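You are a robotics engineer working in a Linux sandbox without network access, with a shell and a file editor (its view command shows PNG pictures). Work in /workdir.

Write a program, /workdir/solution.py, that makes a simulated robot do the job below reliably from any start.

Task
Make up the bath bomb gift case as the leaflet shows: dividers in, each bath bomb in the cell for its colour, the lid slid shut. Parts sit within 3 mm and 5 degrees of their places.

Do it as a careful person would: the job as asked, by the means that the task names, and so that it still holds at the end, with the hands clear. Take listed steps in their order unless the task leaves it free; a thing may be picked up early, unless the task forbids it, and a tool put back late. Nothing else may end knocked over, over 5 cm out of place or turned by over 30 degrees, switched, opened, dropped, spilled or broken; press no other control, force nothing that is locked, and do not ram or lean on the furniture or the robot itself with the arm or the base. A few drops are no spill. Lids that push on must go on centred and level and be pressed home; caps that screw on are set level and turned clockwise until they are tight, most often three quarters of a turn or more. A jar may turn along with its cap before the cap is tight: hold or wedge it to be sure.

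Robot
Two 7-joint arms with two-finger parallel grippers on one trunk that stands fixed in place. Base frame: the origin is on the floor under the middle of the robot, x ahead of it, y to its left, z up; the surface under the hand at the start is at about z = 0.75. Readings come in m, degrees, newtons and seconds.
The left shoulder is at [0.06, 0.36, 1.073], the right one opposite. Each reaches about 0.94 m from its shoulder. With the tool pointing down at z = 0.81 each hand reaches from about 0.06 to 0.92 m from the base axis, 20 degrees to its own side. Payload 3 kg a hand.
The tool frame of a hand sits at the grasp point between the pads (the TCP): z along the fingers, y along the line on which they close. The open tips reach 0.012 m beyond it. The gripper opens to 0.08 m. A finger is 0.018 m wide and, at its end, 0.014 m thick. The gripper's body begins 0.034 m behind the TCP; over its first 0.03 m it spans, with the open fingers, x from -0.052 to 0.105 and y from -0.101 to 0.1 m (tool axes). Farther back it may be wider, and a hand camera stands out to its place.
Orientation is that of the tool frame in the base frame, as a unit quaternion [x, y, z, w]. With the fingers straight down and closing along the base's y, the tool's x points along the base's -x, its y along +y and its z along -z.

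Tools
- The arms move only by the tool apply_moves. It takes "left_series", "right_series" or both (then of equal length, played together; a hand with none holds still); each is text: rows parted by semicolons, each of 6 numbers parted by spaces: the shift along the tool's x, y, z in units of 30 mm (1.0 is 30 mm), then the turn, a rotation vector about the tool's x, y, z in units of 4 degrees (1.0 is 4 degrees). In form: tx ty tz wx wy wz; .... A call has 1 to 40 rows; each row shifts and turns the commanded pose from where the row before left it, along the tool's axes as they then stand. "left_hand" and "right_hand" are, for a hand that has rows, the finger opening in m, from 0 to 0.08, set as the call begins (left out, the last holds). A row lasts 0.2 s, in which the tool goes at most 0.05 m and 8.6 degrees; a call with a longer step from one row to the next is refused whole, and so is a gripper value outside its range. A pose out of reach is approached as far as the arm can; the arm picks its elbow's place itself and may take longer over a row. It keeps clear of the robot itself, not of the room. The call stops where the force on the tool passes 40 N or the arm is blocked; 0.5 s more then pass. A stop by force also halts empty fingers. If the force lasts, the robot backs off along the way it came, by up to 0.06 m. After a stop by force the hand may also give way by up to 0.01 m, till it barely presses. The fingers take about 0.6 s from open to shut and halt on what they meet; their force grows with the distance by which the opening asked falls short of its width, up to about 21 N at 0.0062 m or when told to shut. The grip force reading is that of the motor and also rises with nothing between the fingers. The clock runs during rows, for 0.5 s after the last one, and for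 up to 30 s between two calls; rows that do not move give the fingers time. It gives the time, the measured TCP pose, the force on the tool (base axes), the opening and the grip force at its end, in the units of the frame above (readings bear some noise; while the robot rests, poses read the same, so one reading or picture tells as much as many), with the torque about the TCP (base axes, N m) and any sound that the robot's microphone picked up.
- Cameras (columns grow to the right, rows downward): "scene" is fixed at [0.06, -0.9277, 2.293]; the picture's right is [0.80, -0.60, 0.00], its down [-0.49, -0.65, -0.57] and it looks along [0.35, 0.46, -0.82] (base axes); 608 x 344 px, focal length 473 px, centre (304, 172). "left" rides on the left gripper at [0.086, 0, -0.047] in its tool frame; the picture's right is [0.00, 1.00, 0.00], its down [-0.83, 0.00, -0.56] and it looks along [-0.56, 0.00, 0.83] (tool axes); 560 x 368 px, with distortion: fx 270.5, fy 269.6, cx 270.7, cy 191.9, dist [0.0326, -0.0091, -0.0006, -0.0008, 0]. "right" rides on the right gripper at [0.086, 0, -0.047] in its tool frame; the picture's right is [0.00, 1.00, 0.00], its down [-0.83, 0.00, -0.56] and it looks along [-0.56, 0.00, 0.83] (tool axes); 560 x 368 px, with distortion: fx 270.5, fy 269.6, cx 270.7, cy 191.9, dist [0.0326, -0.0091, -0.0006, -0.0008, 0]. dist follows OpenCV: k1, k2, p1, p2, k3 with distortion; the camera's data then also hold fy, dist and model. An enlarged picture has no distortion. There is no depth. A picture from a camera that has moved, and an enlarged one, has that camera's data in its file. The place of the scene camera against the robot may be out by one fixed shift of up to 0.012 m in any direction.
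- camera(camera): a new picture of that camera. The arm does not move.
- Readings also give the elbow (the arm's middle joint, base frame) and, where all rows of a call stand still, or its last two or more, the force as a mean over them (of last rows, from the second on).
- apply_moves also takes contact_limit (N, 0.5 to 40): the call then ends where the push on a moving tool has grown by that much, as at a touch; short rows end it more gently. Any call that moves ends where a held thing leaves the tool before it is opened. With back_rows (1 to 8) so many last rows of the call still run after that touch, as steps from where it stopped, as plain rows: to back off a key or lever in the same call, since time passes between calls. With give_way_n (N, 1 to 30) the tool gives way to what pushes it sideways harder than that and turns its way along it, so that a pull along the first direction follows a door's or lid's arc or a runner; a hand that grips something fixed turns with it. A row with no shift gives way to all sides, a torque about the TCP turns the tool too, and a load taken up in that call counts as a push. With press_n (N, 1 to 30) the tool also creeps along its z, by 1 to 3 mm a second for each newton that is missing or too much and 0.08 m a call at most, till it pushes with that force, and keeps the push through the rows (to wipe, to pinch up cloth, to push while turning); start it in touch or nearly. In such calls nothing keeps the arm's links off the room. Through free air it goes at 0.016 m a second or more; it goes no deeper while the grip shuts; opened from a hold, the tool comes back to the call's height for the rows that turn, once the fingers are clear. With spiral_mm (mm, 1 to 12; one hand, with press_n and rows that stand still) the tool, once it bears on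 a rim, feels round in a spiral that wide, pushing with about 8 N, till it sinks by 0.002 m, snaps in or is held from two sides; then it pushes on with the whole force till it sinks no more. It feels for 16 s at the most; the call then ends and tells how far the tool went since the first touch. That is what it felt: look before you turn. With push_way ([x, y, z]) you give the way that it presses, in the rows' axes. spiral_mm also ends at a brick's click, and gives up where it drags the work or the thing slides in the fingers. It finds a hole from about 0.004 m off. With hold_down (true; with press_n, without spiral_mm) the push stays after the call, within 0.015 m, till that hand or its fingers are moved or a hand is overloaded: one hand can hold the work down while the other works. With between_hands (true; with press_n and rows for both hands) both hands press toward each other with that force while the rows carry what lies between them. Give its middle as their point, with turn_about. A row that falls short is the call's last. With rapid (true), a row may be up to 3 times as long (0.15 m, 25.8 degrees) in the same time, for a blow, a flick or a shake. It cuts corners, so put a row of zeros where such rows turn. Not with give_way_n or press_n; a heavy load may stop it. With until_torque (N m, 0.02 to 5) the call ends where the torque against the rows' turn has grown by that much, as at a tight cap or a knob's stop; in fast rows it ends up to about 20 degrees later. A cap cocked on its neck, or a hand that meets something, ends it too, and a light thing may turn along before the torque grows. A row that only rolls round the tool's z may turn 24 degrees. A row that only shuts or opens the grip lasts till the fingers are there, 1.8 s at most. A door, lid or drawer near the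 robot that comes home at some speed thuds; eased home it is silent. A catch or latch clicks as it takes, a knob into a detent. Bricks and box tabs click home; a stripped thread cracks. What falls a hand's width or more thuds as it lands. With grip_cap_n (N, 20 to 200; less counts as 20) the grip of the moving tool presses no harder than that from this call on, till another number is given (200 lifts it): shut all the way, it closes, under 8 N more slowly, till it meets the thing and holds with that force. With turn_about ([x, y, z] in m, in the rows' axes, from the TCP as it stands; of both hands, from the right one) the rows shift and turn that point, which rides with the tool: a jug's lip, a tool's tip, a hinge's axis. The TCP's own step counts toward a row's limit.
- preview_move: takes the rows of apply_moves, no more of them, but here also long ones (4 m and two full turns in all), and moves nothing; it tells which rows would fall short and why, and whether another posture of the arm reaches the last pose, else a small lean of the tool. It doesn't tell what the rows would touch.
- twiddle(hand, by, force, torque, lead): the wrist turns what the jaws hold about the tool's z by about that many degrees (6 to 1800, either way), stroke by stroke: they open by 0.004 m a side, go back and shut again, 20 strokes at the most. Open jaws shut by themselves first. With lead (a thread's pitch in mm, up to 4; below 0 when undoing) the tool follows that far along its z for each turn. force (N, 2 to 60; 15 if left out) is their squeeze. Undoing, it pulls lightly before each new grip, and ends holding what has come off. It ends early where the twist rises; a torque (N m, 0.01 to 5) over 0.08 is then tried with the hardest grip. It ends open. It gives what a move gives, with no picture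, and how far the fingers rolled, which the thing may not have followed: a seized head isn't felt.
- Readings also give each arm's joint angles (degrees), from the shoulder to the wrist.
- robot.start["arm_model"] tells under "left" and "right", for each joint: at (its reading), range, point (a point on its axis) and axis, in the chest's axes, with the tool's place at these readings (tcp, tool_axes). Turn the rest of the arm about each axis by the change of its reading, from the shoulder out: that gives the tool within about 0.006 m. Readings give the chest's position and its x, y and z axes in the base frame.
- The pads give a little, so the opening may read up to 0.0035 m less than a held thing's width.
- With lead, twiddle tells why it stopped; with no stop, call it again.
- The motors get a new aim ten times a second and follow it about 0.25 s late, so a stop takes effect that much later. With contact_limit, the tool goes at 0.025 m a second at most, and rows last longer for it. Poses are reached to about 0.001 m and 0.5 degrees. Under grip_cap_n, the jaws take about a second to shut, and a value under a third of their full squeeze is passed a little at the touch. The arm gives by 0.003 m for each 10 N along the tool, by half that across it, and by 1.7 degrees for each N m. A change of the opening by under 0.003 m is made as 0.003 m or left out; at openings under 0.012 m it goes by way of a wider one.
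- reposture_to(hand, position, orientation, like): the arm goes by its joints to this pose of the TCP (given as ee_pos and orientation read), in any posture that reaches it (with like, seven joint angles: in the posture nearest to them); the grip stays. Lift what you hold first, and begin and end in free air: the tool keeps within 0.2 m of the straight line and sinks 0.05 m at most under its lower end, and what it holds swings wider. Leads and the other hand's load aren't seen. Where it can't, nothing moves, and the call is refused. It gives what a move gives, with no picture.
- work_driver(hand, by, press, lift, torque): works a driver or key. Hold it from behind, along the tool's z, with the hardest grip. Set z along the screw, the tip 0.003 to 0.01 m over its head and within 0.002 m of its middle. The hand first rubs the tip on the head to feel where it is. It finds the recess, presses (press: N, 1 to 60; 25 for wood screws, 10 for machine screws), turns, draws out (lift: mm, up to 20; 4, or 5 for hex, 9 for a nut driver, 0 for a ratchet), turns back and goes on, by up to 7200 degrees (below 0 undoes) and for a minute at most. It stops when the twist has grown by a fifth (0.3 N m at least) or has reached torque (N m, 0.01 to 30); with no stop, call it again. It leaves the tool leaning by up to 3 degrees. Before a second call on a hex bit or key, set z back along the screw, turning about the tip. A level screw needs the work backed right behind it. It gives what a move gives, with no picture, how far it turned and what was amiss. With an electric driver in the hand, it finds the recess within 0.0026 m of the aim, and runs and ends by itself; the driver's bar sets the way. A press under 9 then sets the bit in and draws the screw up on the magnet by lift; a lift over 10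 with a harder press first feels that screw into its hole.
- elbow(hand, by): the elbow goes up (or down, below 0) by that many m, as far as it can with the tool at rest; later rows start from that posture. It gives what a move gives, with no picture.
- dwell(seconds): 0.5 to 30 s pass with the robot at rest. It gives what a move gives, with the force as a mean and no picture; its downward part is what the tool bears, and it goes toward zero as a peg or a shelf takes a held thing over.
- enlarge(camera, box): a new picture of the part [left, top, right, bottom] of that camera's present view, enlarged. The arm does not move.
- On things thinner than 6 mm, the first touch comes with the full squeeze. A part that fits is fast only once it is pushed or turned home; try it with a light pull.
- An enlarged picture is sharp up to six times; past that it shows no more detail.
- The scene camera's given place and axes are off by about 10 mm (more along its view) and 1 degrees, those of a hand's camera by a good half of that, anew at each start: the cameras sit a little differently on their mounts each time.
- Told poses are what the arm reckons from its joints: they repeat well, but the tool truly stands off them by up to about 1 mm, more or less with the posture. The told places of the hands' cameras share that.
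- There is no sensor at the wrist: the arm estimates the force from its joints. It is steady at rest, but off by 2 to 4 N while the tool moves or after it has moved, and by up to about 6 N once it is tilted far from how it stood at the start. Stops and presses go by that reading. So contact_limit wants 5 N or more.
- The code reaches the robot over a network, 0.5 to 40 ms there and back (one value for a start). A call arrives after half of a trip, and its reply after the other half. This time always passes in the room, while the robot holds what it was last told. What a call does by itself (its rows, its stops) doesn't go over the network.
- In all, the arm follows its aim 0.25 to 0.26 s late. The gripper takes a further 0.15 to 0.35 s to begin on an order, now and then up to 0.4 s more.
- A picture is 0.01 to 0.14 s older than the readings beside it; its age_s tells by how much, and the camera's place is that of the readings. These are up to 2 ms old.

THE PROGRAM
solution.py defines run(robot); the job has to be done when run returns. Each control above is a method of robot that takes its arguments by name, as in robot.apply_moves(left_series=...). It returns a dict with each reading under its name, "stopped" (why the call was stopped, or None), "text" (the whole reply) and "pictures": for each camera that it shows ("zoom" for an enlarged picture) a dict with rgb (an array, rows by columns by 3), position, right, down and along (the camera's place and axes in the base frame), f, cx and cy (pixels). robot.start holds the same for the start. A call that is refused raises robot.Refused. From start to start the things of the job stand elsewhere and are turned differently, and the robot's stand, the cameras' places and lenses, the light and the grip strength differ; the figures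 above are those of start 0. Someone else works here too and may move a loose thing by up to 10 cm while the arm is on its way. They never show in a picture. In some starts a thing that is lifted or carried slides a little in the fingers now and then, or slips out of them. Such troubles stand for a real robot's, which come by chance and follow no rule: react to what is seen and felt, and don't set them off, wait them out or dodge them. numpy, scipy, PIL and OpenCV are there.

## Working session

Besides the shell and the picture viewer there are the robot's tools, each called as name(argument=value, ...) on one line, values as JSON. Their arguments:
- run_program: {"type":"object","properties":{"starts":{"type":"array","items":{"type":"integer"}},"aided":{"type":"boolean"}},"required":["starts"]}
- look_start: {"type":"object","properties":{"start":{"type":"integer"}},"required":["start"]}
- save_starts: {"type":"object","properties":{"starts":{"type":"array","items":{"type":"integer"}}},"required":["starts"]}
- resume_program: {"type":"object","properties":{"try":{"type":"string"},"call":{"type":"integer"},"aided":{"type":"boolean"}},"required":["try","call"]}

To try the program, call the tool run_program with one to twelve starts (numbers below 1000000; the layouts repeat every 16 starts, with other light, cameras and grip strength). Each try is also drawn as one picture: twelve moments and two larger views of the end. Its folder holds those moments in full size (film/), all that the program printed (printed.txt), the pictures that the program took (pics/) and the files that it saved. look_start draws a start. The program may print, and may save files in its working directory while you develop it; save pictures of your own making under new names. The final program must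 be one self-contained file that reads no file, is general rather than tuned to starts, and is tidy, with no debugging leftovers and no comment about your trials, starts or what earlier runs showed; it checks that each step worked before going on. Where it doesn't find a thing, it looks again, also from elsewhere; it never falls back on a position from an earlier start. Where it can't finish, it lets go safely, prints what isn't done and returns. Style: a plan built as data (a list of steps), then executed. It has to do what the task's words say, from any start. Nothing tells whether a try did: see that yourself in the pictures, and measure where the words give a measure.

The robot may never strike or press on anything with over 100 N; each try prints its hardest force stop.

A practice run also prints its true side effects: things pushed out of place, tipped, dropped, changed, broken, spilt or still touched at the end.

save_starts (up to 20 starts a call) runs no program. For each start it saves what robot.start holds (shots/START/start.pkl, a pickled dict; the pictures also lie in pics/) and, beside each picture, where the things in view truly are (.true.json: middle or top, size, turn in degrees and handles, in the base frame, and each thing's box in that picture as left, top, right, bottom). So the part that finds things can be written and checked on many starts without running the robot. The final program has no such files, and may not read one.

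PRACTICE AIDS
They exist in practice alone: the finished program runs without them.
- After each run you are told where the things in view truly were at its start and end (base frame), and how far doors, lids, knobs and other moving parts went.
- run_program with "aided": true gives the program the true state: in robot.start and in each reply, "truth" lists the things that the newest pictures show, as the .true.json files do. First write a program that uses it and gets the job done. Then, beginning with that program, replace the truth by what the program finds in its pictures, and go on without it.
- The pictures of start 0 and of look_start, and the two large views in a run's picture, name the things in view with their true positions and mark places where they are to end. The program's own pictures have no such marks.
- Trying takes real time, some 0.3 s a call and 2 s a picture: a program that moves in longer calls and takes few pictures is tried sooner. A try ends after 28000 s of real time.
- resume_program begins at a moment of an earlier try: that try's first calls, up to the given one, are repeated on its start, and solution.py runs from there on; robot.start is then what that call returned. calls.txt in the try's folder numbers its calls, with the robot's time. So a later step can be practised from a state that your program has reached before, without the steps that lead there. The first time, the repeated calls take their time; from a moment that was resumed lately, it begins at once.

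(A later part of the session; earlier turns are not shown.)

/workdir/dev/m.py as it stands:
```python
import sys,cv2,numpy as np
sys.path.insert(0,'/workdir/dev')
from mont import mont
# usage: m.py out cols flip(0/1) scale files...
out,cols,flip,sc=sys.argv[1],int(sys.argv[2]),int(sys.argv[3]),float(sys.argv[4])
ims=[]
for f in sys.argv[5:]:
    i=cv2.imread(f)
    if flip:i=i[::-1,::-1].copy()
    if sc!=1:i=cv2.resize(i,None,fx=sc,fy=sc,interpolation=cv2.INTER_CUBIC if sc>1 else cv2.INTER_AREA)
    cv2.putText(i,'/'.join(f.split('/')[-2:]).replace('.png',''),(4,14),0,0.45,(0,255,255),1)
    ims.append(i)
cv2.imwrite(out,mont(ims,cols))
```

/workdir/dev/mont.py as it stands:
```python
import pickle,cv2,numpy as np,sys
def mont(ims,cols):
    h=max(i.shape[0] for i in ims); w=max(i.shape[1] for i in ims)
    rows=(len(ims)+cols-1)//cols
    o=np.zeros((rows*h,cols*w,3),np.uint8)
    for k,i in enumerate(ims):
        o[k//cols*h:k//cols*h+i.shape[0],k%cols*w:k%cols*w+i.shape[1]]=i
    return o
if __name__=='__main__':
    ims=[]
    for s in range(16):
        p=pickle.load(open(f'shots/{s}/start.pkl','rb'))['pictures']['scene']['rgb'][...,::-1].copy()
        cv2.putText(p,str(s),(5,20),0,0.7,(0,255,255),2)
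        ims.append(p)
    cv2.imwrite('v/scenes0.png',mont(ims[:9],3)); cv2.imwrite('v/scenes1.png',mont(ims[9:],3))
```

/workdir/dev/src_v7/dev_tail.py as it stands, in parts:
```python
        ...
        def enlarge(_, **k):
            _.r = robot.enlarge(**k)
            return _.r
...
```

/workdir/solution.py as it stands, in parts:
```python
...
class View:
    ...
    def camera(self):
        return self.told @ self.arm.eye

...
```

```bash
cd /workdir; cat src/p1_vision.py; sed -n 305,342p src/p3_job.py
```

```text
# ---------------------------------------------------------------- seeing

LEVEL = (30, 30, 1.0, 0.1, 0.1, 10)
FLAT = (30, 30, 0.05, 0.05, 0.05, 10)
FREE = (30, 30, 30, 3, 3, 10)


def hides(boxes, eye, points):
    """Which of the points lie behind one of the boxes, seen from the eye."""
    ray = (points - eye)[:, None] + 1e-9
    a, b = (boxes[:, 0] + 0.25 - eye) / ray, (boxes[:, 1] - 0.25 - eye) / ray
    enter, leave = np.minimum(a, b).max(2), np.maximum(a, b).min(2)
    return ((enter < leave) & (enter < 1) & (leave > 0)).any(1)


def sample(image, pixels):
    flat = pixels.reshape(len(pixels), -1, 2).astype(np.float32)
    values = cv2.remap(image, flat, None, cv2.INTER_CUBIC, borderMode=cv2.BORDER_REPLICATE)
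    return values.reshape(pixels.shape[:-1] + image.shape[2:])


def camera_pose(picture):
    pose = nudge(*1000 * np.asarray(picture["position"]))
    pose[:3, :3] = Rotation.from_matrix(np.c_[picture["right"], picture["down"], picture["along"]]).as_matrix()
    return pose


class View:
    """An undistorted picture from a hand's camera. arm.eye corrects the told place of the camera."""

    def __init__(self, picture, arm):
        self.arm = arm
        self.rgb = picture["rgb"]
        self.focal = picture["f"]
        self.centre = np.array([picture["cx"], picture["cy"]]) - 0.5
        self.size = np.array(self.rgb.shape[1::-1])
        self.told = camera_pose(picture)
        self.tool = self.told @ inv(arm.mount)
        self.tone = np.log(self.rgb.astype(np.float32) + 15)
        inner = arm.opening / 2
        fingers = [((-x, s * (inner - 2), -60), (x, s * (inner + width), z))
                   for s in BOTH for x, width, z in ((12, 20, 14), (16, 55, -6))]
        self.blockers = [(self.tool, np.sort(np.array(fingers), axis=1))]

    @property
    def camera(self):
        return self.told @ self.arm.eye

    def project(self, points):
        """The pixels of these points, and the pixels per mm there."""
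        local = carry(inv(self.camera), points)
        scale = self.focal / np.maximum(local[..., 2], 1.0)
        return local[..., :2] * scale[..., None] + self.centre, scale

    def shows(self, points, margin=3.0):
        pixels, _ = self.project(points)
        seen = ((pixels > margin) & (pixels < self.size - 1 - margin)).all(1)
        for pose, boxes in self.blockers:
            back = inv(pose)
            seen &= ~hides(boxes, carry(back, self.camera[:3, 3]), carry(back, points))
        return seen

    def edges(self, shape, pose, radius):
        """For the shape's points in view: their numbers, the edge found near each, its normal, the pixels
        per mm, and how far that edge is to be trusted (0 to 1)."""
        points = carry(pose, shape.points)
        pixels, scale = self.project(points)
        tangent = self.project(carry(pose, shape.points + shape.along))[0] - pixels
        lit = self.project(carry(pose, shape.points + shape.lit))[0] - pixels
        seen = self.shows(points) & (norm(tangent, axis=1) > 0.25 * scale * norm(shape.along, axis=1))
        seen &= ~hides(shape.boxes, carry(inv(pose), self.camera[:3, 3]), shape.points)
        which = np.flatnonzero(seen)
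        pixels, scale, tangent, lit = pixels[which], scale[which], tangent[which], lit[which]
        normal = np.c_[-tangent[:, 1], tangent[:, 0]] / norm(tangent, axis=1)[:, None]
        if not len(which):
            return which, pixels, normal, scale, np.zeros(0)
        blur = max(0.8, 0.2 * np.median(scale))
        image = cv2.GaussianBlur(self.tone, (0, 0), blur)
        step = np.maximum(radius * scale, 2.0) / 12
        across = np.arange(-13, 14)[:, None, None] * (step[:, None] * normal)[:, None, None]
        taps = pixels[:, None, None] + across + np.linspace(-0.5, 0.5, 7)[:, None] * tangent[:, None, None]
        half = 0.6 * normal[:, None, None]
        rise = (sample(image, taps + half) - sample(image, taps - half)).mean(2)
        slope = norm(rise, axis=2)
        grain = np.percentile(norm(image[::4, 1::4] - image[::4, :-1:4], axis=2), 30)
        trust = slope ** 2 / (slope ** 2 + (2 * grain + 0.015 / blur) ** 2)
        trust *= np.where((rise @ shape.tint) * (lit * normal).sum(1)[:, None] < 0, 0.4, 1.0)
        trust = trust[:, 1:-1] * (slope[:, 1:-1] >= slope[:, :-2]) * (slope[:, 1:-1] > slope[:, 2:])
        best, row = (trust * np.exp(-0.5 * (np.arange(-12, 13) / 12) ** 2)).argmax(1), np.arange(len(which))
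        a, b, c = slope[row, best], slope[row, best + 1], slope[row, best + 2]
        shift = (best - 12 + np.clip(0.5 * (a - c) / (a - 2 * b + c - 1e-9), -1, 1)) * step
        return which, pixels + shift[:, None] * normal, normal, scale, trust[row, best]


def solve(misses, x, play, tolerance, trust=1.0):
    """Robust least squares from x on; play is how far each number may stray from zero."""
    play = np.maximum(np.asarray(play, float), 1e-4)
    slopes = np.array([(misses(x + 0.01 * unit) - misses(x)) / 0.01 for unit in np.eye(len(x))])
    for _ in range(5):
        miss = misses(x)
        weighted = slopes * trust / (1 + (miss / tolerance) ** 2)
        x = x - np.linalg.solve(weighted @ slopes.T + np.diag(play ** -2), weighted @ miss + x / play ** 2)
    return x


def refine(view, shape, pose, play=LEVEL, radii=(2.5, 1.5, 1.0)):
    """Fit the shape's edges to the view. Gives the pose and the share of its edges that is borne out."""
    x = np.zeros(6)
    for radius in radii:
        which, hit, normal, scale, trust = view.edges(shape, pose @ nudge(*x), radius)
        if trust.sum() < 3:
            return pose, 0.0

        def misses(x):
            return ((view.project(carry(pose @ nudge(*x), shape.points[which]))[0] - hit) * normal).sum(1) / scale

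        x = solve(misses, x, play, radius / 4, trust)
    return pose @ nudge(*x), np.mean(trust * (abs(misses(x)) < np.maximum(0.6, 0.8 / scale)))


def search(view, shape, guess, reach, turn, rises, count):
    """The level poses near the guess at which the shape's outline best lies on the picture's edges."""
    cell = 1.0 if reach < 25 else 1.5
    span = int(reach / cell)
    rim = np.ceil(abs(shape.outline[:, :2, :2]).max((0, 1)) / cell).astype(int) + 10
    size = 2 * (span + rim) + 1
    lens = np.c_[np.eye(3)[:, :2] * view.focal, np.r_[view.centre, 1], np.zeros(3)] @ inv(view.camera)
    scale = view.project(guess[:3, 3])[1]
    image = cv2.GaussianBlur(view.tone @ shape.tint, (0, 0), max(0.5, 0.4 * scale * cell))
    peaks = []
    for rise in rises:
        for yaw in np.linspace(-turn, turn, 2 * int(np.ceil(turn)) + 1):
            base = nudge(*guess[:2, 3], guess[2, 3] + rise, rz=heading(guess) + yaw)
            score = np.zeros((2 * span + 1, 2 * span + 1), np.float32)
            for z in np.unique(shape.outline[:, 0, 2]):
                grid = np.array([[cell, 0, -cell * (size[0] // 2)], [0, cell, -cell * (size[1] // 2)],
                                 [0, 0, z], [0, 0, 1]])
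                flat = cv2.warpPerspective(image, lens @ base @ grid, tuple(size), borderMode=cv2.BORDER_REPLICATE,
                                           flags=cv2.INTER_LINEAR | cv2.WARP_INVERSE_MAP)
                slopes = (cv2.blur(cv2.Sobel(flat, cv2.CV_32F, 0, 1, ksize=1), (7, 1)),
                          cv2.blur(cv2.Sobel(flat, cv2.CV_32F, 1, 0, ksize=1), (1, 7)))
                slopes = [slope / (abs(slope) + 0.2) for slope in slopes]
                for a, b, lit in shape.outline[shape.outline[:, 0, 2] == z]:
                    axis = int(a[0] == b[0])
                    length = int((b[axis] - a[axis]) / cell) | 1
                    col, row = np.round((a + b)[:2] / 2 / cell).astype(int) + rim
                    summed = cv2.blur(slopes[axis], (1, length) if axis else (length, 1))
                    score += lit.sum() * length * summed[row:row + 2 * span + 1, col:col + 2 * span + 1]
            for _ in range(count):
                _, top, _, (col, row) = cv2.minMaxLoc(score)
                peaks.append((top, base @ nudge((col - span) * cell, (row - span) * cell)))
                cv2.circle(score, (col, row), 3, -1e6, -1)
    best = []
    for _, pose in sorted(peaks, key=lambda peak: -peak[0]):
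        if len(best) < count and all(norm(other[:3, 3] - pose[:3, 3]) > 2.9 for other in best):
            best.append(pose)
    return best


def locate(view, shape, guess, reach, turn, play=LEVEL, rises=(0,), count=4):
    """Search, then fit. Gives the best pose and its share of edges borne out."""
    fits = [refine(view, shape, pose, play) for pose in search(view, shape, guess, reach, turn, rises, count)]
    return max(fits, key=lambda fit: fit[1])


def sweep(view, shape, poses, play, count=4):
    """Fit the shape from those of many poses at which it best lies on the picture's edges."""
    poses = np.array(poses)
    middle = poses[len(poses) // 2]
    facing = ~hides(shape.boxes, carry(inv(middle), view.camera[:3, 3]), shape.points)
    points, ends = (np.concatenate([carry(pose, part[facing]) for pose in poses])
                    for part in (shape.points, shape.points + shape.along))
    pixels, scale = view.project(points)
    tangent = view.project(ends)[0] - pixels
    reach = max(1.0, 0.5 * np.median(scale))
    across = reach * np.c_[-tangent[:, 1], tangent[:, 0]] / norm(tangent, axis=1)[:, None]
    image = cv2.GaussianBlur(view.tone, (0, 0), reach)
    a, b = (sample(image, (pixels + s * across).reshape(len(poses), -1, 2)) for s in BOTH)
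    slope, seen = norm(a - b, axis=2), view.shows(points).reshape(len(poses), -1)
    score = (seen * slope / (slope + 0.1)).sum(1) / (seen.sum(1) + 10)
    fits = []
    points = points.reshape(len(poses), -1, 3)
    for _ in range(count):
        best = score.argmax()
        fits.append(refine(view, shape, poses[best], play, (1.5, 1.0, 1.0)))
        score[norm(points - points[best], axis=2).max(1) < 2.5] = 0
    return max(fits, key=lambda fit: fit[1])


def fit_standing(view, shape, guess):
    """A divider in its holder, in which it may have been shifted lengthwise and may lean."""
    poses = [guess @ nudge(x, y, rz=yaw) for x in range(-7, 8) for y in (-4, 0, 4) for yaw in (-1, -0.5, 0, 0.5, 1)]
    line = sweep(view, shape, poses, LEVEL)[0]
    poses = [line @ nudge(y=y) for y in range(-25, 26)]
    straight = sweep(view, shape, poses, LEVEL)
    poses = [pose @ nudge(ry=lean) for pose in poses for lean in np.arange(-9, 9.1, 1.5)]
    leaning = sweep(view, shape, poses, (30, 30, 1, 0.1, 3, 10), count=6)
    pose, support = leaning if leaning[1] > straight[1] + 0.08 else straight
    middle = carry(pose, (0, 0, -DIVIDER_HEIGHT / 2))
    return nudge(*middle, rz=heading(pose)) @ nudge(z=DIVIDER_HEIGHT / 2), support


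def fit_bomb(view, guesses, play=(10, 10, 5), radii=(3, 2, 1.5, 1), in_cell=False):
    """The middle of a bomb, as best fitted from one of these guesses, and the share of its contour borne out."""
    fits = [refine(view, bomb_shape(view.camera[:3, 3] - guess, in_cell), nudge(*guess), play + (0, 0, 0), radii)
            for guess in guesses]
    pose, support = max(fits, key=lambda fit: fit[1])
    return pose[:3, 3], support


def bombs_in(view, height=TABLE + 27):
    """The colour and middle of each bomb in the picture that lies at about this height."""
    rays = np.dstack(np.meshgrid(*map(np.arange, view.size))) - view.centre
    rays = np.dstack([rays / view.focal, np.ones(rays.shape[:2])]) @ view.camera[:3, :3].T
    depth = (height - view.camera[2, 3]) / np.minimum(rays[..., 2], -0.1)
    balanced = (view.rgb * view.arm.balance / 255).astype(np.float32)
    scale = view.focal / np.median(depth)
    soft = cv2.GaussianBlur(balanced, (0, 0), 1.3 * scale)
    speck = np.ones((int(7 * scale) | 1,) * 2, np.uint8)
    hue, saturation, value = cv2.split(cv2.cvtColor(soft, cv2.COLOR_RGB2HSV))
    bombs = []
    for colour, (middle, spread, least) in COLOURS.items():
        mask = (abs((hue - middle + 180) % 360 - 180) < spread) & (saturation > least) & (value > 0.1)
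        mask = cv2.morphologyEx(mask.astype(np.uint8), cv2.MORPH_CLOSE, speck)
        inside = cv2.distanceTransform(mask, cv2.DIST_L2, 5) * depth / view.focal
        while inside.max() > 0.55 * BOMB_RADIUS:
            col, row = cv2.minMaxLoc(inside)[3]
            cv2.circle(inside, (col, row), int(1.2 * BOMB_RADIUS * view.focal / depth[row, col]), 0, -1)
            guess = view.camera[:3, 3] + rays[row, col] * depth[row, col]
            centre, support = fit_bomb(view, [guess], radii=(5, 3, 2, 1.5))
            ring = bomb_shape(view.camera[:3, 3] - centre).points
            within, around = (sample(mask, view.project(centre + k * ring)[0]).mean() for k in (0.75, 1.25))
            if support + within - around > 1.1 and all(norm(centre - other) > 30 for _, other in bombs):
                bombs.append((colour, centre))
    return bombs


def balance(views, case):
    """Gains that give the inside of the empty case its true colour."""
    mouth = carry(case, [(x, y, RIM) for x in range(-84, 85, 4) for y in range(-96, 97, 4)])
    gains = WOOD / np.mean([sample(view.rgb, view.project(mouth)[0]) for view in views], axis=(0, 1))
    return gains / gains[1]
        if not arm.advance(arm.pose[2, 3] - DEEPEST, pace=2, contact_limit=12) and self.comes_free(shape, held):
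            raise Stuck("the divider jammed in its slots")
        arm.release()

    def comes_free(self, shape, held):
        """Draw a jammed divider up a little, and set it down again if the case comes along."""
        arm = self.left
        arm.advance(-25)
        view = arm.view(box_corners(self.case, 100, 110, (20, RIM)))
        view.blockers.append((arm.pose @ held, shape.boxes * (2, 1.02, 1)))
        log("comes free", *refine(view, self.case_shape, self.case), [view], self.case_shape)  #DEV
        if refine(view, self.case_shape, self.case)[1] > 0.7:
            return True
        arm.advance(25, pace=3, contact_limit=12)
        return False

    def seat_divider(self, shape, seat):
        """See that the divider is down in its slots, and press on it with shut fingers while it is not."""
        arm = self.left
        for _ in range(4):
            rises = self.divider_in_case(shape, seat)
            if rises.max() < 2:
                return
            top = self.case @ seat @ down(0, np.clip(4 * (rises[0] - rises[1]), -15, 15), 12, -90)
            arm.travel(raised(top, rises.max() + 5))
            arm.advance(rises.max() + 7, pace=3, contact_limit=12)
        raise Stuck("the divider does not go down into its slots")

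    def fit_divider(self, shape, holder, seat):
        arm = self.use("left")
        if not self.tray_known:
            self.find_tray()
        pose = self.divider_in_tray(shape, holder)
        if pose is not None and self.pull_tray(shape, pose):
            pose = self.divider_in_tray(shape, holder)
        if pose is not None:
            self.right.look(carry(self.case, (0, 0, RIM)), 400, 45 if shape is LONG else 85, 50, opening=80)
            held = self.take_divider(shape, pose)
```

```bash
cd /workdir; sed -n '455,520p' runs/050_start442/calls.txt | cut -c1-260
```

```text
455 638.8 s apply_moves
456 638.8 s enlarge
457 647.9 s apply_moves
458 647.9 s enlarge
459 657.6 s apply_moves
460 657.6 s enlarge
461 661.4 s apply_moves
462 661.4 s enlarge
463 670.2 s apply_moves
464 670.3 s enlarge
465 679.9 s apply_moves
466 679.9 s enlarge
467 685.1 s apply_moves
```

View /workdir/runs/050_start442/film.png

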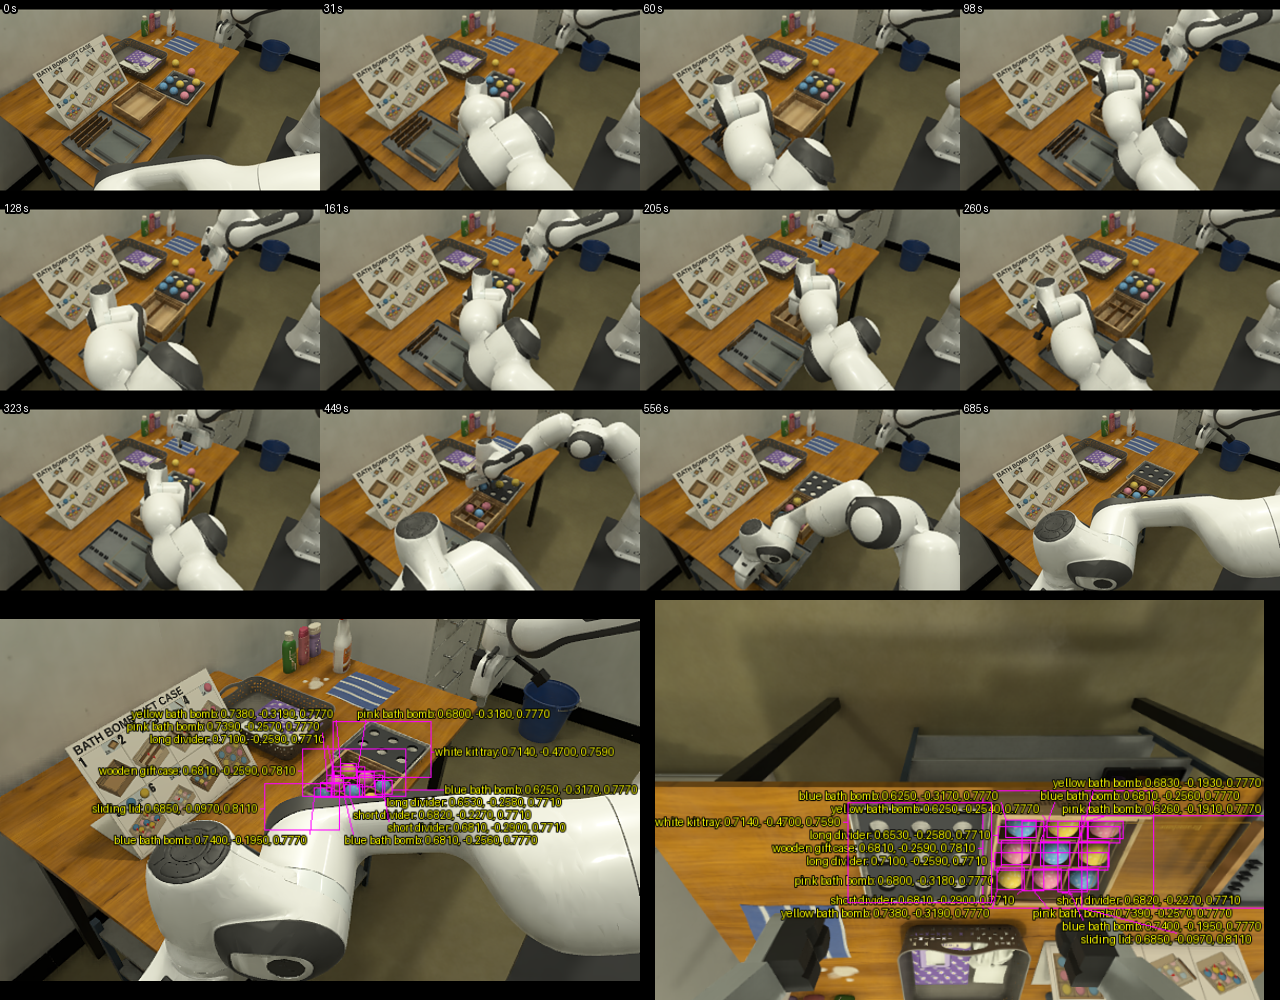

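```bash
cd /workdir/runs/050_start442; sed -n '415,456p' calls.txt | tr '\n' '|'; echo; python3 ../../dev/m.py ../../v/a.png 3 1 0.6 pics/462_zoom.png pics/470_zoom.png pics/471_zoom.png pics/473_zoom.png pics/474_zoom.png pics/477_zoom.png pics/478_zoom.png pics/487_zoom.png pics/489_zoom.png; cat ../../dev/resume.py; cat ../../src/dev_tail.py
```

```text
415 541.6 s apply_moves|416 541.6 s enlarge|417 546.8 s apply_moves|418 549.9 s apply_moves|419 549.9 s enlarge|420 552.0 s apply_moves|421 553.7 s apply_moves|422 555.6 s apply_moves|423 557.4 s apply_moves|424 559.5 s apply_moves|425 563.6 s apply_moves|426 563.6 s enlarge|427 563.9 s enlarge|428 565.8 s apply_moves|429 565.9 s enlarge|430 566.1 s enlarge|431 570.3 s apply_moves|432 572.9 s apply_moves|433 573.0 s enlarge|434 573.3 s enlarge|435 577.1 s apply_moves|436 580.8 s apply_moves|437 583.1 s apply_moves|438 588.1 s apply_moves|439 590.3 s apply_moves|440 591.6 s apply_moves|441 593.4 s apply_moves|442 593.4 s enlarge|443 596.4 s apply_moves|444 596.4 s enlarge|445 605.0 s apply_moves|446 605.0 s enlarge|447 613.9 s apply_moves|448 614.0 s enlarge|449 617.8 s apply_moves|450 617.8 s enlarge|451 625.9 s apply_moves|452 625.9 s enlarge|453 635.2 s apply_moves|454 635.2 s enlarge|455 638.8 s apply_moves|456 638.8 s enlarge|
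"""resume.py RUN 'step name' [extra.py] -> builds solution.py that starts at this step; prints the call number"""
import sys,re,pickle,subprocess,numpy as np
run,step='/workdir/runs/'+sys.argv[1],sys.argv[2]
L=open(run+'/log.txt').read(); head=L[:L.index('===== '+step)]
t=float(re.findall(r't=([\d.]+)',head)[-1])
calls=[l.split() for l in open(run+'/calls.txt')]
call=[int(c[0]) for c in calls if c[3]=='apply_moves' and abs(float(c[1])-t)<0.11][-1]
cal=pickle.load(open(run+'/cal.pkl','rb'))
n=re.findall(r'\n(?:see_case|find_case).*#(\d+)',head)[-1]; case=pickle.load(open(f'{run}/o{n}.pkl','rb'))['pose']
n=re.findall(r'\ntray.*#(\d+)',head); tray=pickle.load(open(f'{run}/o{n[-1]}.pkl','rb'))['pose'].tolist() if n else None
am=pickle.load(open('/workdir/shots/0/start.pkl','rb'))['arm_model']
open('/workdir/dev/xr.py','w').write(f'''
class _P:
    def __init__(s, r):
        s.r, s.start = r, dict(r.start)
        s.start["pictures"] = {{side: r.camera(camera=side)["pictures"][side] for side in ("left", "right")}}
        s.start.setdefault("arm_model", {{k: dict(point=[None, p]) for k, p in {[(k,list(map(float,am[k]['point'][1]))) for k in ('left','right')]}}})
    def __getattr__(s, k): return getattr(s.r, k)
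_run, _init = run, Job.__init__
_first = [s[0] for s in PLAN].index({step!r})
def _resumed(self, robot):
    _init(self, robot)
    for arm, e, b in zip((self.left, self.right), {[e.tolist() for e in cal['eyes']]}, {[b.tolist() for b in cal['bal']]}):
        arm.eye, arm.balance, arm.calibrated = np.array(e), np.array(b), True
    self.case = self.case_home = np.array({case.tolist()})
    self.tray = self.tray_home = np.array({tray})
    self.dividers = [(a[0], a[2]) for _, f, a in _DONE if f is Job.fit_divider]
Job.__init__ = _resumed
_DONE, PLAN = PLAN[:_first], [("find the tray", Job.find_tray, ())][:{int('-t' in sys.argv)}] + PLAN[_first:]
def run(robot): _run(_P(robot))
''')
subprocess.run(['/workdir/dev/build.sh','dev','dev/xr.py']+[a for a in sys.argv[3:] if a!='-t'],cwd='/workdir')
print('call',call)


# development only
import pickle
_L = open("log.txt", "w", buffering=1)
_N = [0]
np.set_printoptions(suppress=True, linewidth=200)


def note(*a):
    print(*a, file=_L)


def log(text, pose=None, support=None, views=(), shape=None):
    tag = ""
    for view in views:
        _N[0] += 1
        tag += " #%03d" % _N[0]
        im = view.rgb[..., ::-1].copy()
        if isinstance(shape, Shape):
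            w, hit, n, sc, ok = view.edges(shape, pose, 1.0)
            u = view.project(carry(pose, shape.points[w]))[0]
            good = (ok > 0.5) & (norm(u - hit, axis=1) < np.maximum(0.6 * sc, 0.8))
            for p, g in zip(np.round(u).astype(int), good):
                im[p[1]:p[1] + 2, p[0]:p[0] + 2] = (0, 255, 0) if g else (255, 0, 255)
        elif shape is not None:
            for c in shape:
                for p in np.round(view.project(c + bomb_shape(view.camera[:3, 3] - c).points)[0]).astype(int):
                    if p.min() >= 0: im[p[1]:p[1] + 2, p[0]:p[0] + 2] = (0, 255, 0)
        im = im[::-1, ::-1].copy()
        cv2.putText(im, text[:40], (4, 360), 0, 0.45, (0, 255, 255), 1)
        cv2.imwrite("o%03d.jpg" % _N[0], im)
        d = dict(view.__dict__); d.pop("tone"); arm = d.pop("arm")
        pickle.dump(dict(view=d, eye=arm.eye, balance=arm.balance, pose=pose, text=text), open("o%03d.pkl" % _N[0], "wb"))
    where = "" if pose is None else "%s yaw %.2f" % (pose[:3, 3].round(2), heading(pose))
    note(text, where, "" if support is None else "sup %.2f" % support, tag)


def log_move(arm, steps, opening, options, reply):
    s = arm.side
    note("   mv %s t=%.1f n=%d" % (s[0], reply["t"], len(steps)), arm.pose[:3, 3].round(1), "yaw %.1f" % heading(arm.pose), "F", reply[s + "_wrist_force"],
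         "open %.1f" % arm.opening, reply[s + "_grasp_force"], ("STOP " + reply["stopped"][:90]) if reply["stopped"] else "",
         [l[:150] for l in reply["text"].split("\n") if "sound" in l.lower() or "hear" in l.lower() or "short" in l.lower()] or "")


_enl = Arm.view
_seen = {}


def _view(self, points=None):
    class Spy:
        def enlarge(_, **k):
            _.r = robot.enlarge(**k)
            return _.r
    robot, self.robot = self.robot, Spy()
    v = _enl(self, points)
    r, self.robot = self.robot.r, robot
    v.truth = r.get("truth")
    v.held_truth = None
    for arm in _ARMS:
        if arm.readings[arm.side + "_grasp_force"] > 10:
            for t in v.truth or ():
                c = carry(inv(arm.pose), np.array(t["centre"]) * 1e3)
                if norm(c) < (110 if "lid" in t["name"] else 45) and "tray" not in t["name"] and "case" not in t["name"]:
                    txt = (t["name"], c.round(0).tolist(), t["tilt"])
                    if abs(c[1]) > 20 and "divider" in t["name"]: continue
                    last = _seen.get("last")
                    if last is None or last[0] != txt[0] or norm(np.subtract(last[1], txt[1])) > 2.2 or abs(last[2] - txt[2]) > 1:
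                        note("      TRUTH in hand", *txt)
                        _seen["last"] = txt
                    v.held_truth = (c, t["tilt"])
    return v


Arm.view = _view
_ARMS = []


def finish(job):
    pickle.dump(dict(eyes=(job.left.eye, job.right.eye), bal=(job.left.balance, job.right.balance)), open("cal.pkl", "wb"))
    r = job.left.robot.camera(camera="scene")
    if r.get("truth"):
        T = r["truth"]
        c = [t for t in T if "case" in t["name"]][0]
        C = nudge(c["centre"][0] * 1e3, c["centre"][1] * 1e3, TABLE, rz=c["yaw"] + 90)
        for t in T:
            note("END", t["name"], carry(inv(C), np.array(t["centre"]) * 1e3).round(1), t["yaw"], t["tilt"])
    note("end")
```

View /workdir/v/a.png

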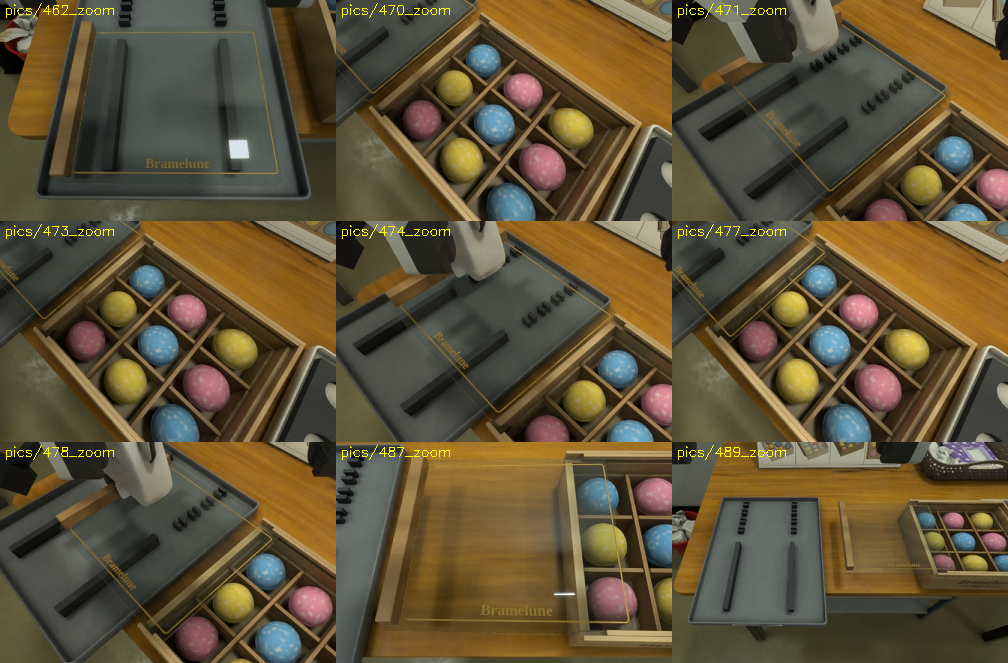

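```bash
cd /workdir; cp solution.py dev/final_candidate_2_check.py; cmp solution.py dev/final_candidate_2.py; cp -r src dev/src_v8
cat > dev/probe442.py <<'EOF'
import numpy as np, cv2
def show(r, tag):
    print(tag, "t", r["t"], "L", r["left_ee_pos"], r["left_orientation"], "F", r["left_wrist_force"], "T", r["left_ft_torque"], r["left_opening"], r["left_grasp_force"], r.get("stopped"))
def truth(r):
    for t in r.get("truth") or ():
        if any(k in t["name"] for k in ("lid", "case", "bomb", "divider")):
            print("   ", {k: v for k, v in t.items() if k not in ("box",)})
def run(robot):
    show(robot.start, "start")
    print(robot.start["text"][:1500])
    r = robot.camera(camera="right"); truth(r)
    r = robot.enlarge(camera="right", box=[200, 60, 460, 230])
    r = robot.camera(camera="left")
    r = robot.dwell(seconds=0.5); show(r, "dwell")
EOF
cp dev/probe442.py solution.py
```

```text
(no output)
```

resume_program(try="050_start442", call=432, aided=true)

```text
start 442: the program ran to its end; ended at 574 s after 4 calls; force stops 0; side effects: gift lid is still touched; picture: runs/051_start442/film.png
truly, at the start (base frame, m): wooden gift case middle [0.802, -0.096, 0.781], turned -92.0 degrees; long divider middle [0.869, 0.165, 0.77], turned -90.0 degrees; short divider middle [0.925, 0.165, 0.77], turned -90.0 degrees; long divider middle [0.841, 0.165, 0.77], turned -90.0 degrees; short divider middle [0.897, 0.165, 0.77], turned -90.0 degrees; pink bath bomb middle [0.648, -0.281, 0.78], turned -89.0 degrees; pink bath bomb middle [0.649, -0.347, 0.78], turned -89.0 degrees; yellow bath bomb middle [0.651, -0.413, 0.78], turned -89.0 degrees; blue bath bomb middle [0.714, -0.28, 0.78], turned -89.0 degrees; yellow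 bath bomb middle [0.715, -0.346, 0.78], turned -89.0 degrees; pink bath bomb middle [0.725, -0.493, 0.772], turned -154.0 degrees; blue bath bomb middle [0.78, -0.278, 0.78], turned -89.0 degrees; blue bath bomb middle [0.781, -0.344, 0.78], turned -89.0 degrees; yellow bath bomb middle [0.849, -0.512, 0.772], turned 169.0 degrees; sliding lid middle [0.725, 0.167, 0.782], turned -90.0 degrees; white kit tray middle [0.715, -0.346, 0.759], turned -89.0 degrees
truly, at the end (base frame, m): wooden gift case middle [0.684, -0.098, 0.781], turned -91.0 degrees; long divider middle [0.655, -0.097, 0.771], turned -92.0 degrees; short divider middle [0.684, -0.066, 0.771], turned -2.0 degrees; long divider middle [0.712, -0.098, 0.771], turned -92.0 degrees; short divider middle [0.683, -0.129, 0.771], turned -2.0 degrees; pink bath bomb middle [0.741, -0.099, 0.777], turned -146.0 degrees; pink bath bomb middle [0.629, -0.034, 0.777], turned -60.0 degrees; yellow bath bomb middle [0.628, -0.096, 0.777], turned -91.0 degrees; blue bath bomb middle [0.683, -0.098, 0.777], turned -65.0 degrees; yellow bath bomb middle [0.686, -0.035, 0.777], turned -90.0 degrees; pink bath bomb middle [0.682, -0.161, 0.777], turned -156.0 degrees; blue bath bomb middle [0.742, -0.037, 0.777], turned -65.0 degrees; blue bath bomb middle [0.627, -0.159, 0.777], turned -90.0 degrees; yellow bath bomb middle [0.74, -0.162, 0.777], turned 167.0 degrees; sliding lid middle [0.689, 0.078, 0.811], turned -92.0 degrees; grey kit tray middle [0.675, 0.166, 0.761], turned -90.0 degrees
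z of: [210.0, 0.0]
chest position: [-0.0001, 0.0001, 1.0729]
chest axes: [[1.0, 0.0, 0.0], [0.0, 1.0, 0.0], [0.0, 0.0, 1.0]]
    {'name': 'wooden gift case', 'centre': [0.684, -0.098, 0.781], 'size': [0.206, 0.188, 0.063], 'yaw': -91.0, 'tilt': 0, 'foot_top_z': [0.75, 0.813]}
    {'name': 'long divider', 'centre': [0.655, -0.097, 0.771], 'size': [0.189, 0.004, 0.032], 'yaw': -92.0, 'tilt': 0, 'foot_top_z': [0.755, 0.787]}
    {'name': 'short divider', 'centre': [0.684, -0.066, 0.771], 'size': [0.171, 0.004, 0.032], 'yaw': -2.0, 'tilt': 0, 'foot_top_z': [0.755, 0.787]}
    {'name': 'long divider', 'centre': [0.712, -0.098, 0.771], 'size': [0.189, 0.004, 0.032], 'yaw': -92.0, 'tilt': 0, 'foot_top_z': [0.755, 0.787]}
    {'name': 'short divider', 'centre': [0.683, -0.129, 0.771], 'size': [0.171, 0.004, 0.032], 'yaw': -2.0, 'tilt': 0, 'foot_top_z': [0.755, 0.787]}
    {'name': 'pink bath bomb', 'centre': [0.741, -0.099, 0.777], 'size': [0.045, 0.045, 0.045], 'yaw': -146.0, 'tilt': 0, 'foot_top_z': [0.755, 0.8]}
    {'name': 'pink bath bomb', 'centre': [0.629, -0.034, 0.777], 'size': [0.045, 0.045, 0.045], 'yaw': -60.0, 'tilt': 0, 'foot_top_z': [0.755, 0.8]}
    {'name': 'yellow bath bomb', 'centre': [0.628, -0.096, 0.777], 'size': [0.045, 0.045, 0.045], 'yaw': -91.0, 'tilt': 1, 'foot_top_z': [0.755, 0.8]}
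    {'name': 'blue bath bomb', 'centre': [0.683, -0.098, 0.777], 'size': [0.045, 0.045, 0.045], 'yaw': -65.0, 'tilt': 0, 'foot_top_z': [0.755, 0.8]}
    {'name': 'yellow bath bomb', 'centre': [0.686, -0.035, 0.777], 'size': [0.045, 0.045, 0.045], 'yaw': -90.0, 'tilt': 0, 'foot_top_z': [0.755, 0.8]}
    {'name': 'pink bath bomb', 'centre': [0.682, -0.161, 0.777], 'size': [0.045, 0.045, 0.045], 'yaw': -156.0, 'tilt': 0, 'foot_top_z': [0.755, 0.8]}
    {'name': 'blue bath bomb', 'centre': [0.742, -0.037, 0.777], 'size': [0.045, 0.045, 0.045], 'yaw': -65.0, 'tilt': 1, 'foot_top_z': [0.754, 0.801]}
    {'name': 'blue bath bomb', 'centre': [0.627, -0.159, 0.777], 'size': [0.045, 0.045, 0.045], 'yaw': -90.0, 'tilt': 1, 'foot_top_z': [0.755, 0.8]}
    {'name': 'yellow bath bomb', 'centre': [0.74, -0.162, 0.777], 'size': [0.045, 0.045, 0.045], 'yaw': 167.0, 'tilt': 4, 'foot_top_z': [0.754, 0.801]}
    {'name': 'sliding lid', 'centre': [0.689, 0.078, 0.811], 'size': [0.201, 0.178, 0.02], 'yaw': -92.0, 'tilt': 2, 'foot_top_z': [0.798, 0.824]}
dwell t 574.1 L [0.6941, 0.1716, 0.8246] [0.014, 1.0, -0.001, 0.005] F [1.1, 0.5, -1.1] T [-0.22, -0.02, -0.02] 0.0128 31.0 None
```

```bash
cd /workdir/runs/051_start442; head -30 printed.txt | cut -c1-250; ls pics; python3 ../../dev/m.py ../../v/a.png 2 1 1.3 pics/*right.png pics/*zoom.png pics/*left.png
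```

```text
start t 572.9 L [0.6941, 0.1714, 0.8247] [0.014, 1.0, -0.001, 0.005] F [0.3, 0.7, -0.9] T [-0.23, -0.04, -0.13] 0.0128 31.2 None
t: 572.9
left_ee_pos: [0.6941, 0.1714, 0.8247]
left_orientation: [0.014, 1.0, -0.001, 0.005]
left_wrist_force: [0.3, 0.7, -0.9]
left_ft_torque: [-0.23, -0.04, -0.13]
left_opening: 0.0128
left_grasp_force: 31.2
left_joint angles: [-146.8, -39.9, 161.9, 101.1, 17.6, 41.1, 4.2]
left_elbow: [0.294, 0.238, 1.2649]
right_ee_pos: [0.6448, -0.0348, 0.995]
right_orientation: [-0.377, 0.926, -0.011, -0.033]
right_wrist_force: [-0.8, -1.1, 0.5]
right_ft_torque: [0.06, 0.06, 0.03]
right_opening: 0.08
right_grasp_force: 0.1
right_joint angles: [14.7, 28.3, 17.6, 90.8, -9.8, 66.3, -9.4]
right_elbow: [0.2659, -0.2801, 1.3139]
left joints allow a turn about the tool's z of: [210.0, 0.0]
chest position: [-0.0001, 0.0001, 1.0729]
chest axes: [[1.0, 0.0, 0.0], [0.0, 1.0, 0.0], [0.0, 0.0, 1.0]]
    {'name': 'wooden gift case', 'centre': [0.684, -0.098, 0.781], 'size': [0.206, 0.188, 0.063], 'yaw': -91.0, 'tilt': 0, 'foot_top_z': [0.75, 0.813]}
    {'name': 'long divider', 'centre': [0.655, -0.097, 0.771], 'size': [0.189, 0.004, 0.032], 'yaw': -92.0, 'tilt': 0, 'foot_top_z': [0.755, 0.787]}
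    {'name': 'short divider', 'centre': [0.684, -0.066, 0.771], 'size': [0.171, 0.004, 0.032], 'yaw': -2.0, 'tilt': 0, 'foot_top_z': [0.755, 0.787]}
    {'name': 'long divider', 'centre': [0.712, -0.098, 0.771], 'size': [0.189, 0.004, 0.032], 'yaw': -92.0, 'tilt': 0, 'foot_top_z': [0.755, 0.787]}
    {'name': 'short divider', 'centre': [0.683, -0.129, 0.771], 'size': [0.171, 0.004, 0.032], 'yaw': -2.0, 'tilt': 0, 'foot_top_z': [0.755, 0.787]}
    {'name': 'pink bath bomb', 'centre': [0.741, -0.099, 0.777], 'size': [0.045, 0.045, 0.045], 'yaw': -146.0, 'tilt': 0, 'foot_top_z': [0.755, 0.8]}
    {'name': 'pink bath bomb', 'centre': [0.629, -0.034, 0.777], 'size': [0.045, 0.045, 0.045], 'yaw': -60.0, 'tilt': 0, 'foot_top_z': [0.755, 0.8]}
    {'name': 'yellow bath bomb', 'centre': [0.628, -0.096, 0.777], 'size': [0.045, 0.045, 0.045], 'yaw': -91.0, 'tilt': 1, 'foot_top_z': [0.755, 0.8]}
    {'name': 'blue bath bomb', 'centre': [0.683, -0.098, 0.777], 'size': [0.045, 0.045, 0.045], 'yaw': -65.0, 'tilt': 0, 'foot_top_z': [0.755, 0.8]}
478_right.json
478_right.png
479_zoom.json
479_zoom.png
480_left.json
480_left.png
```

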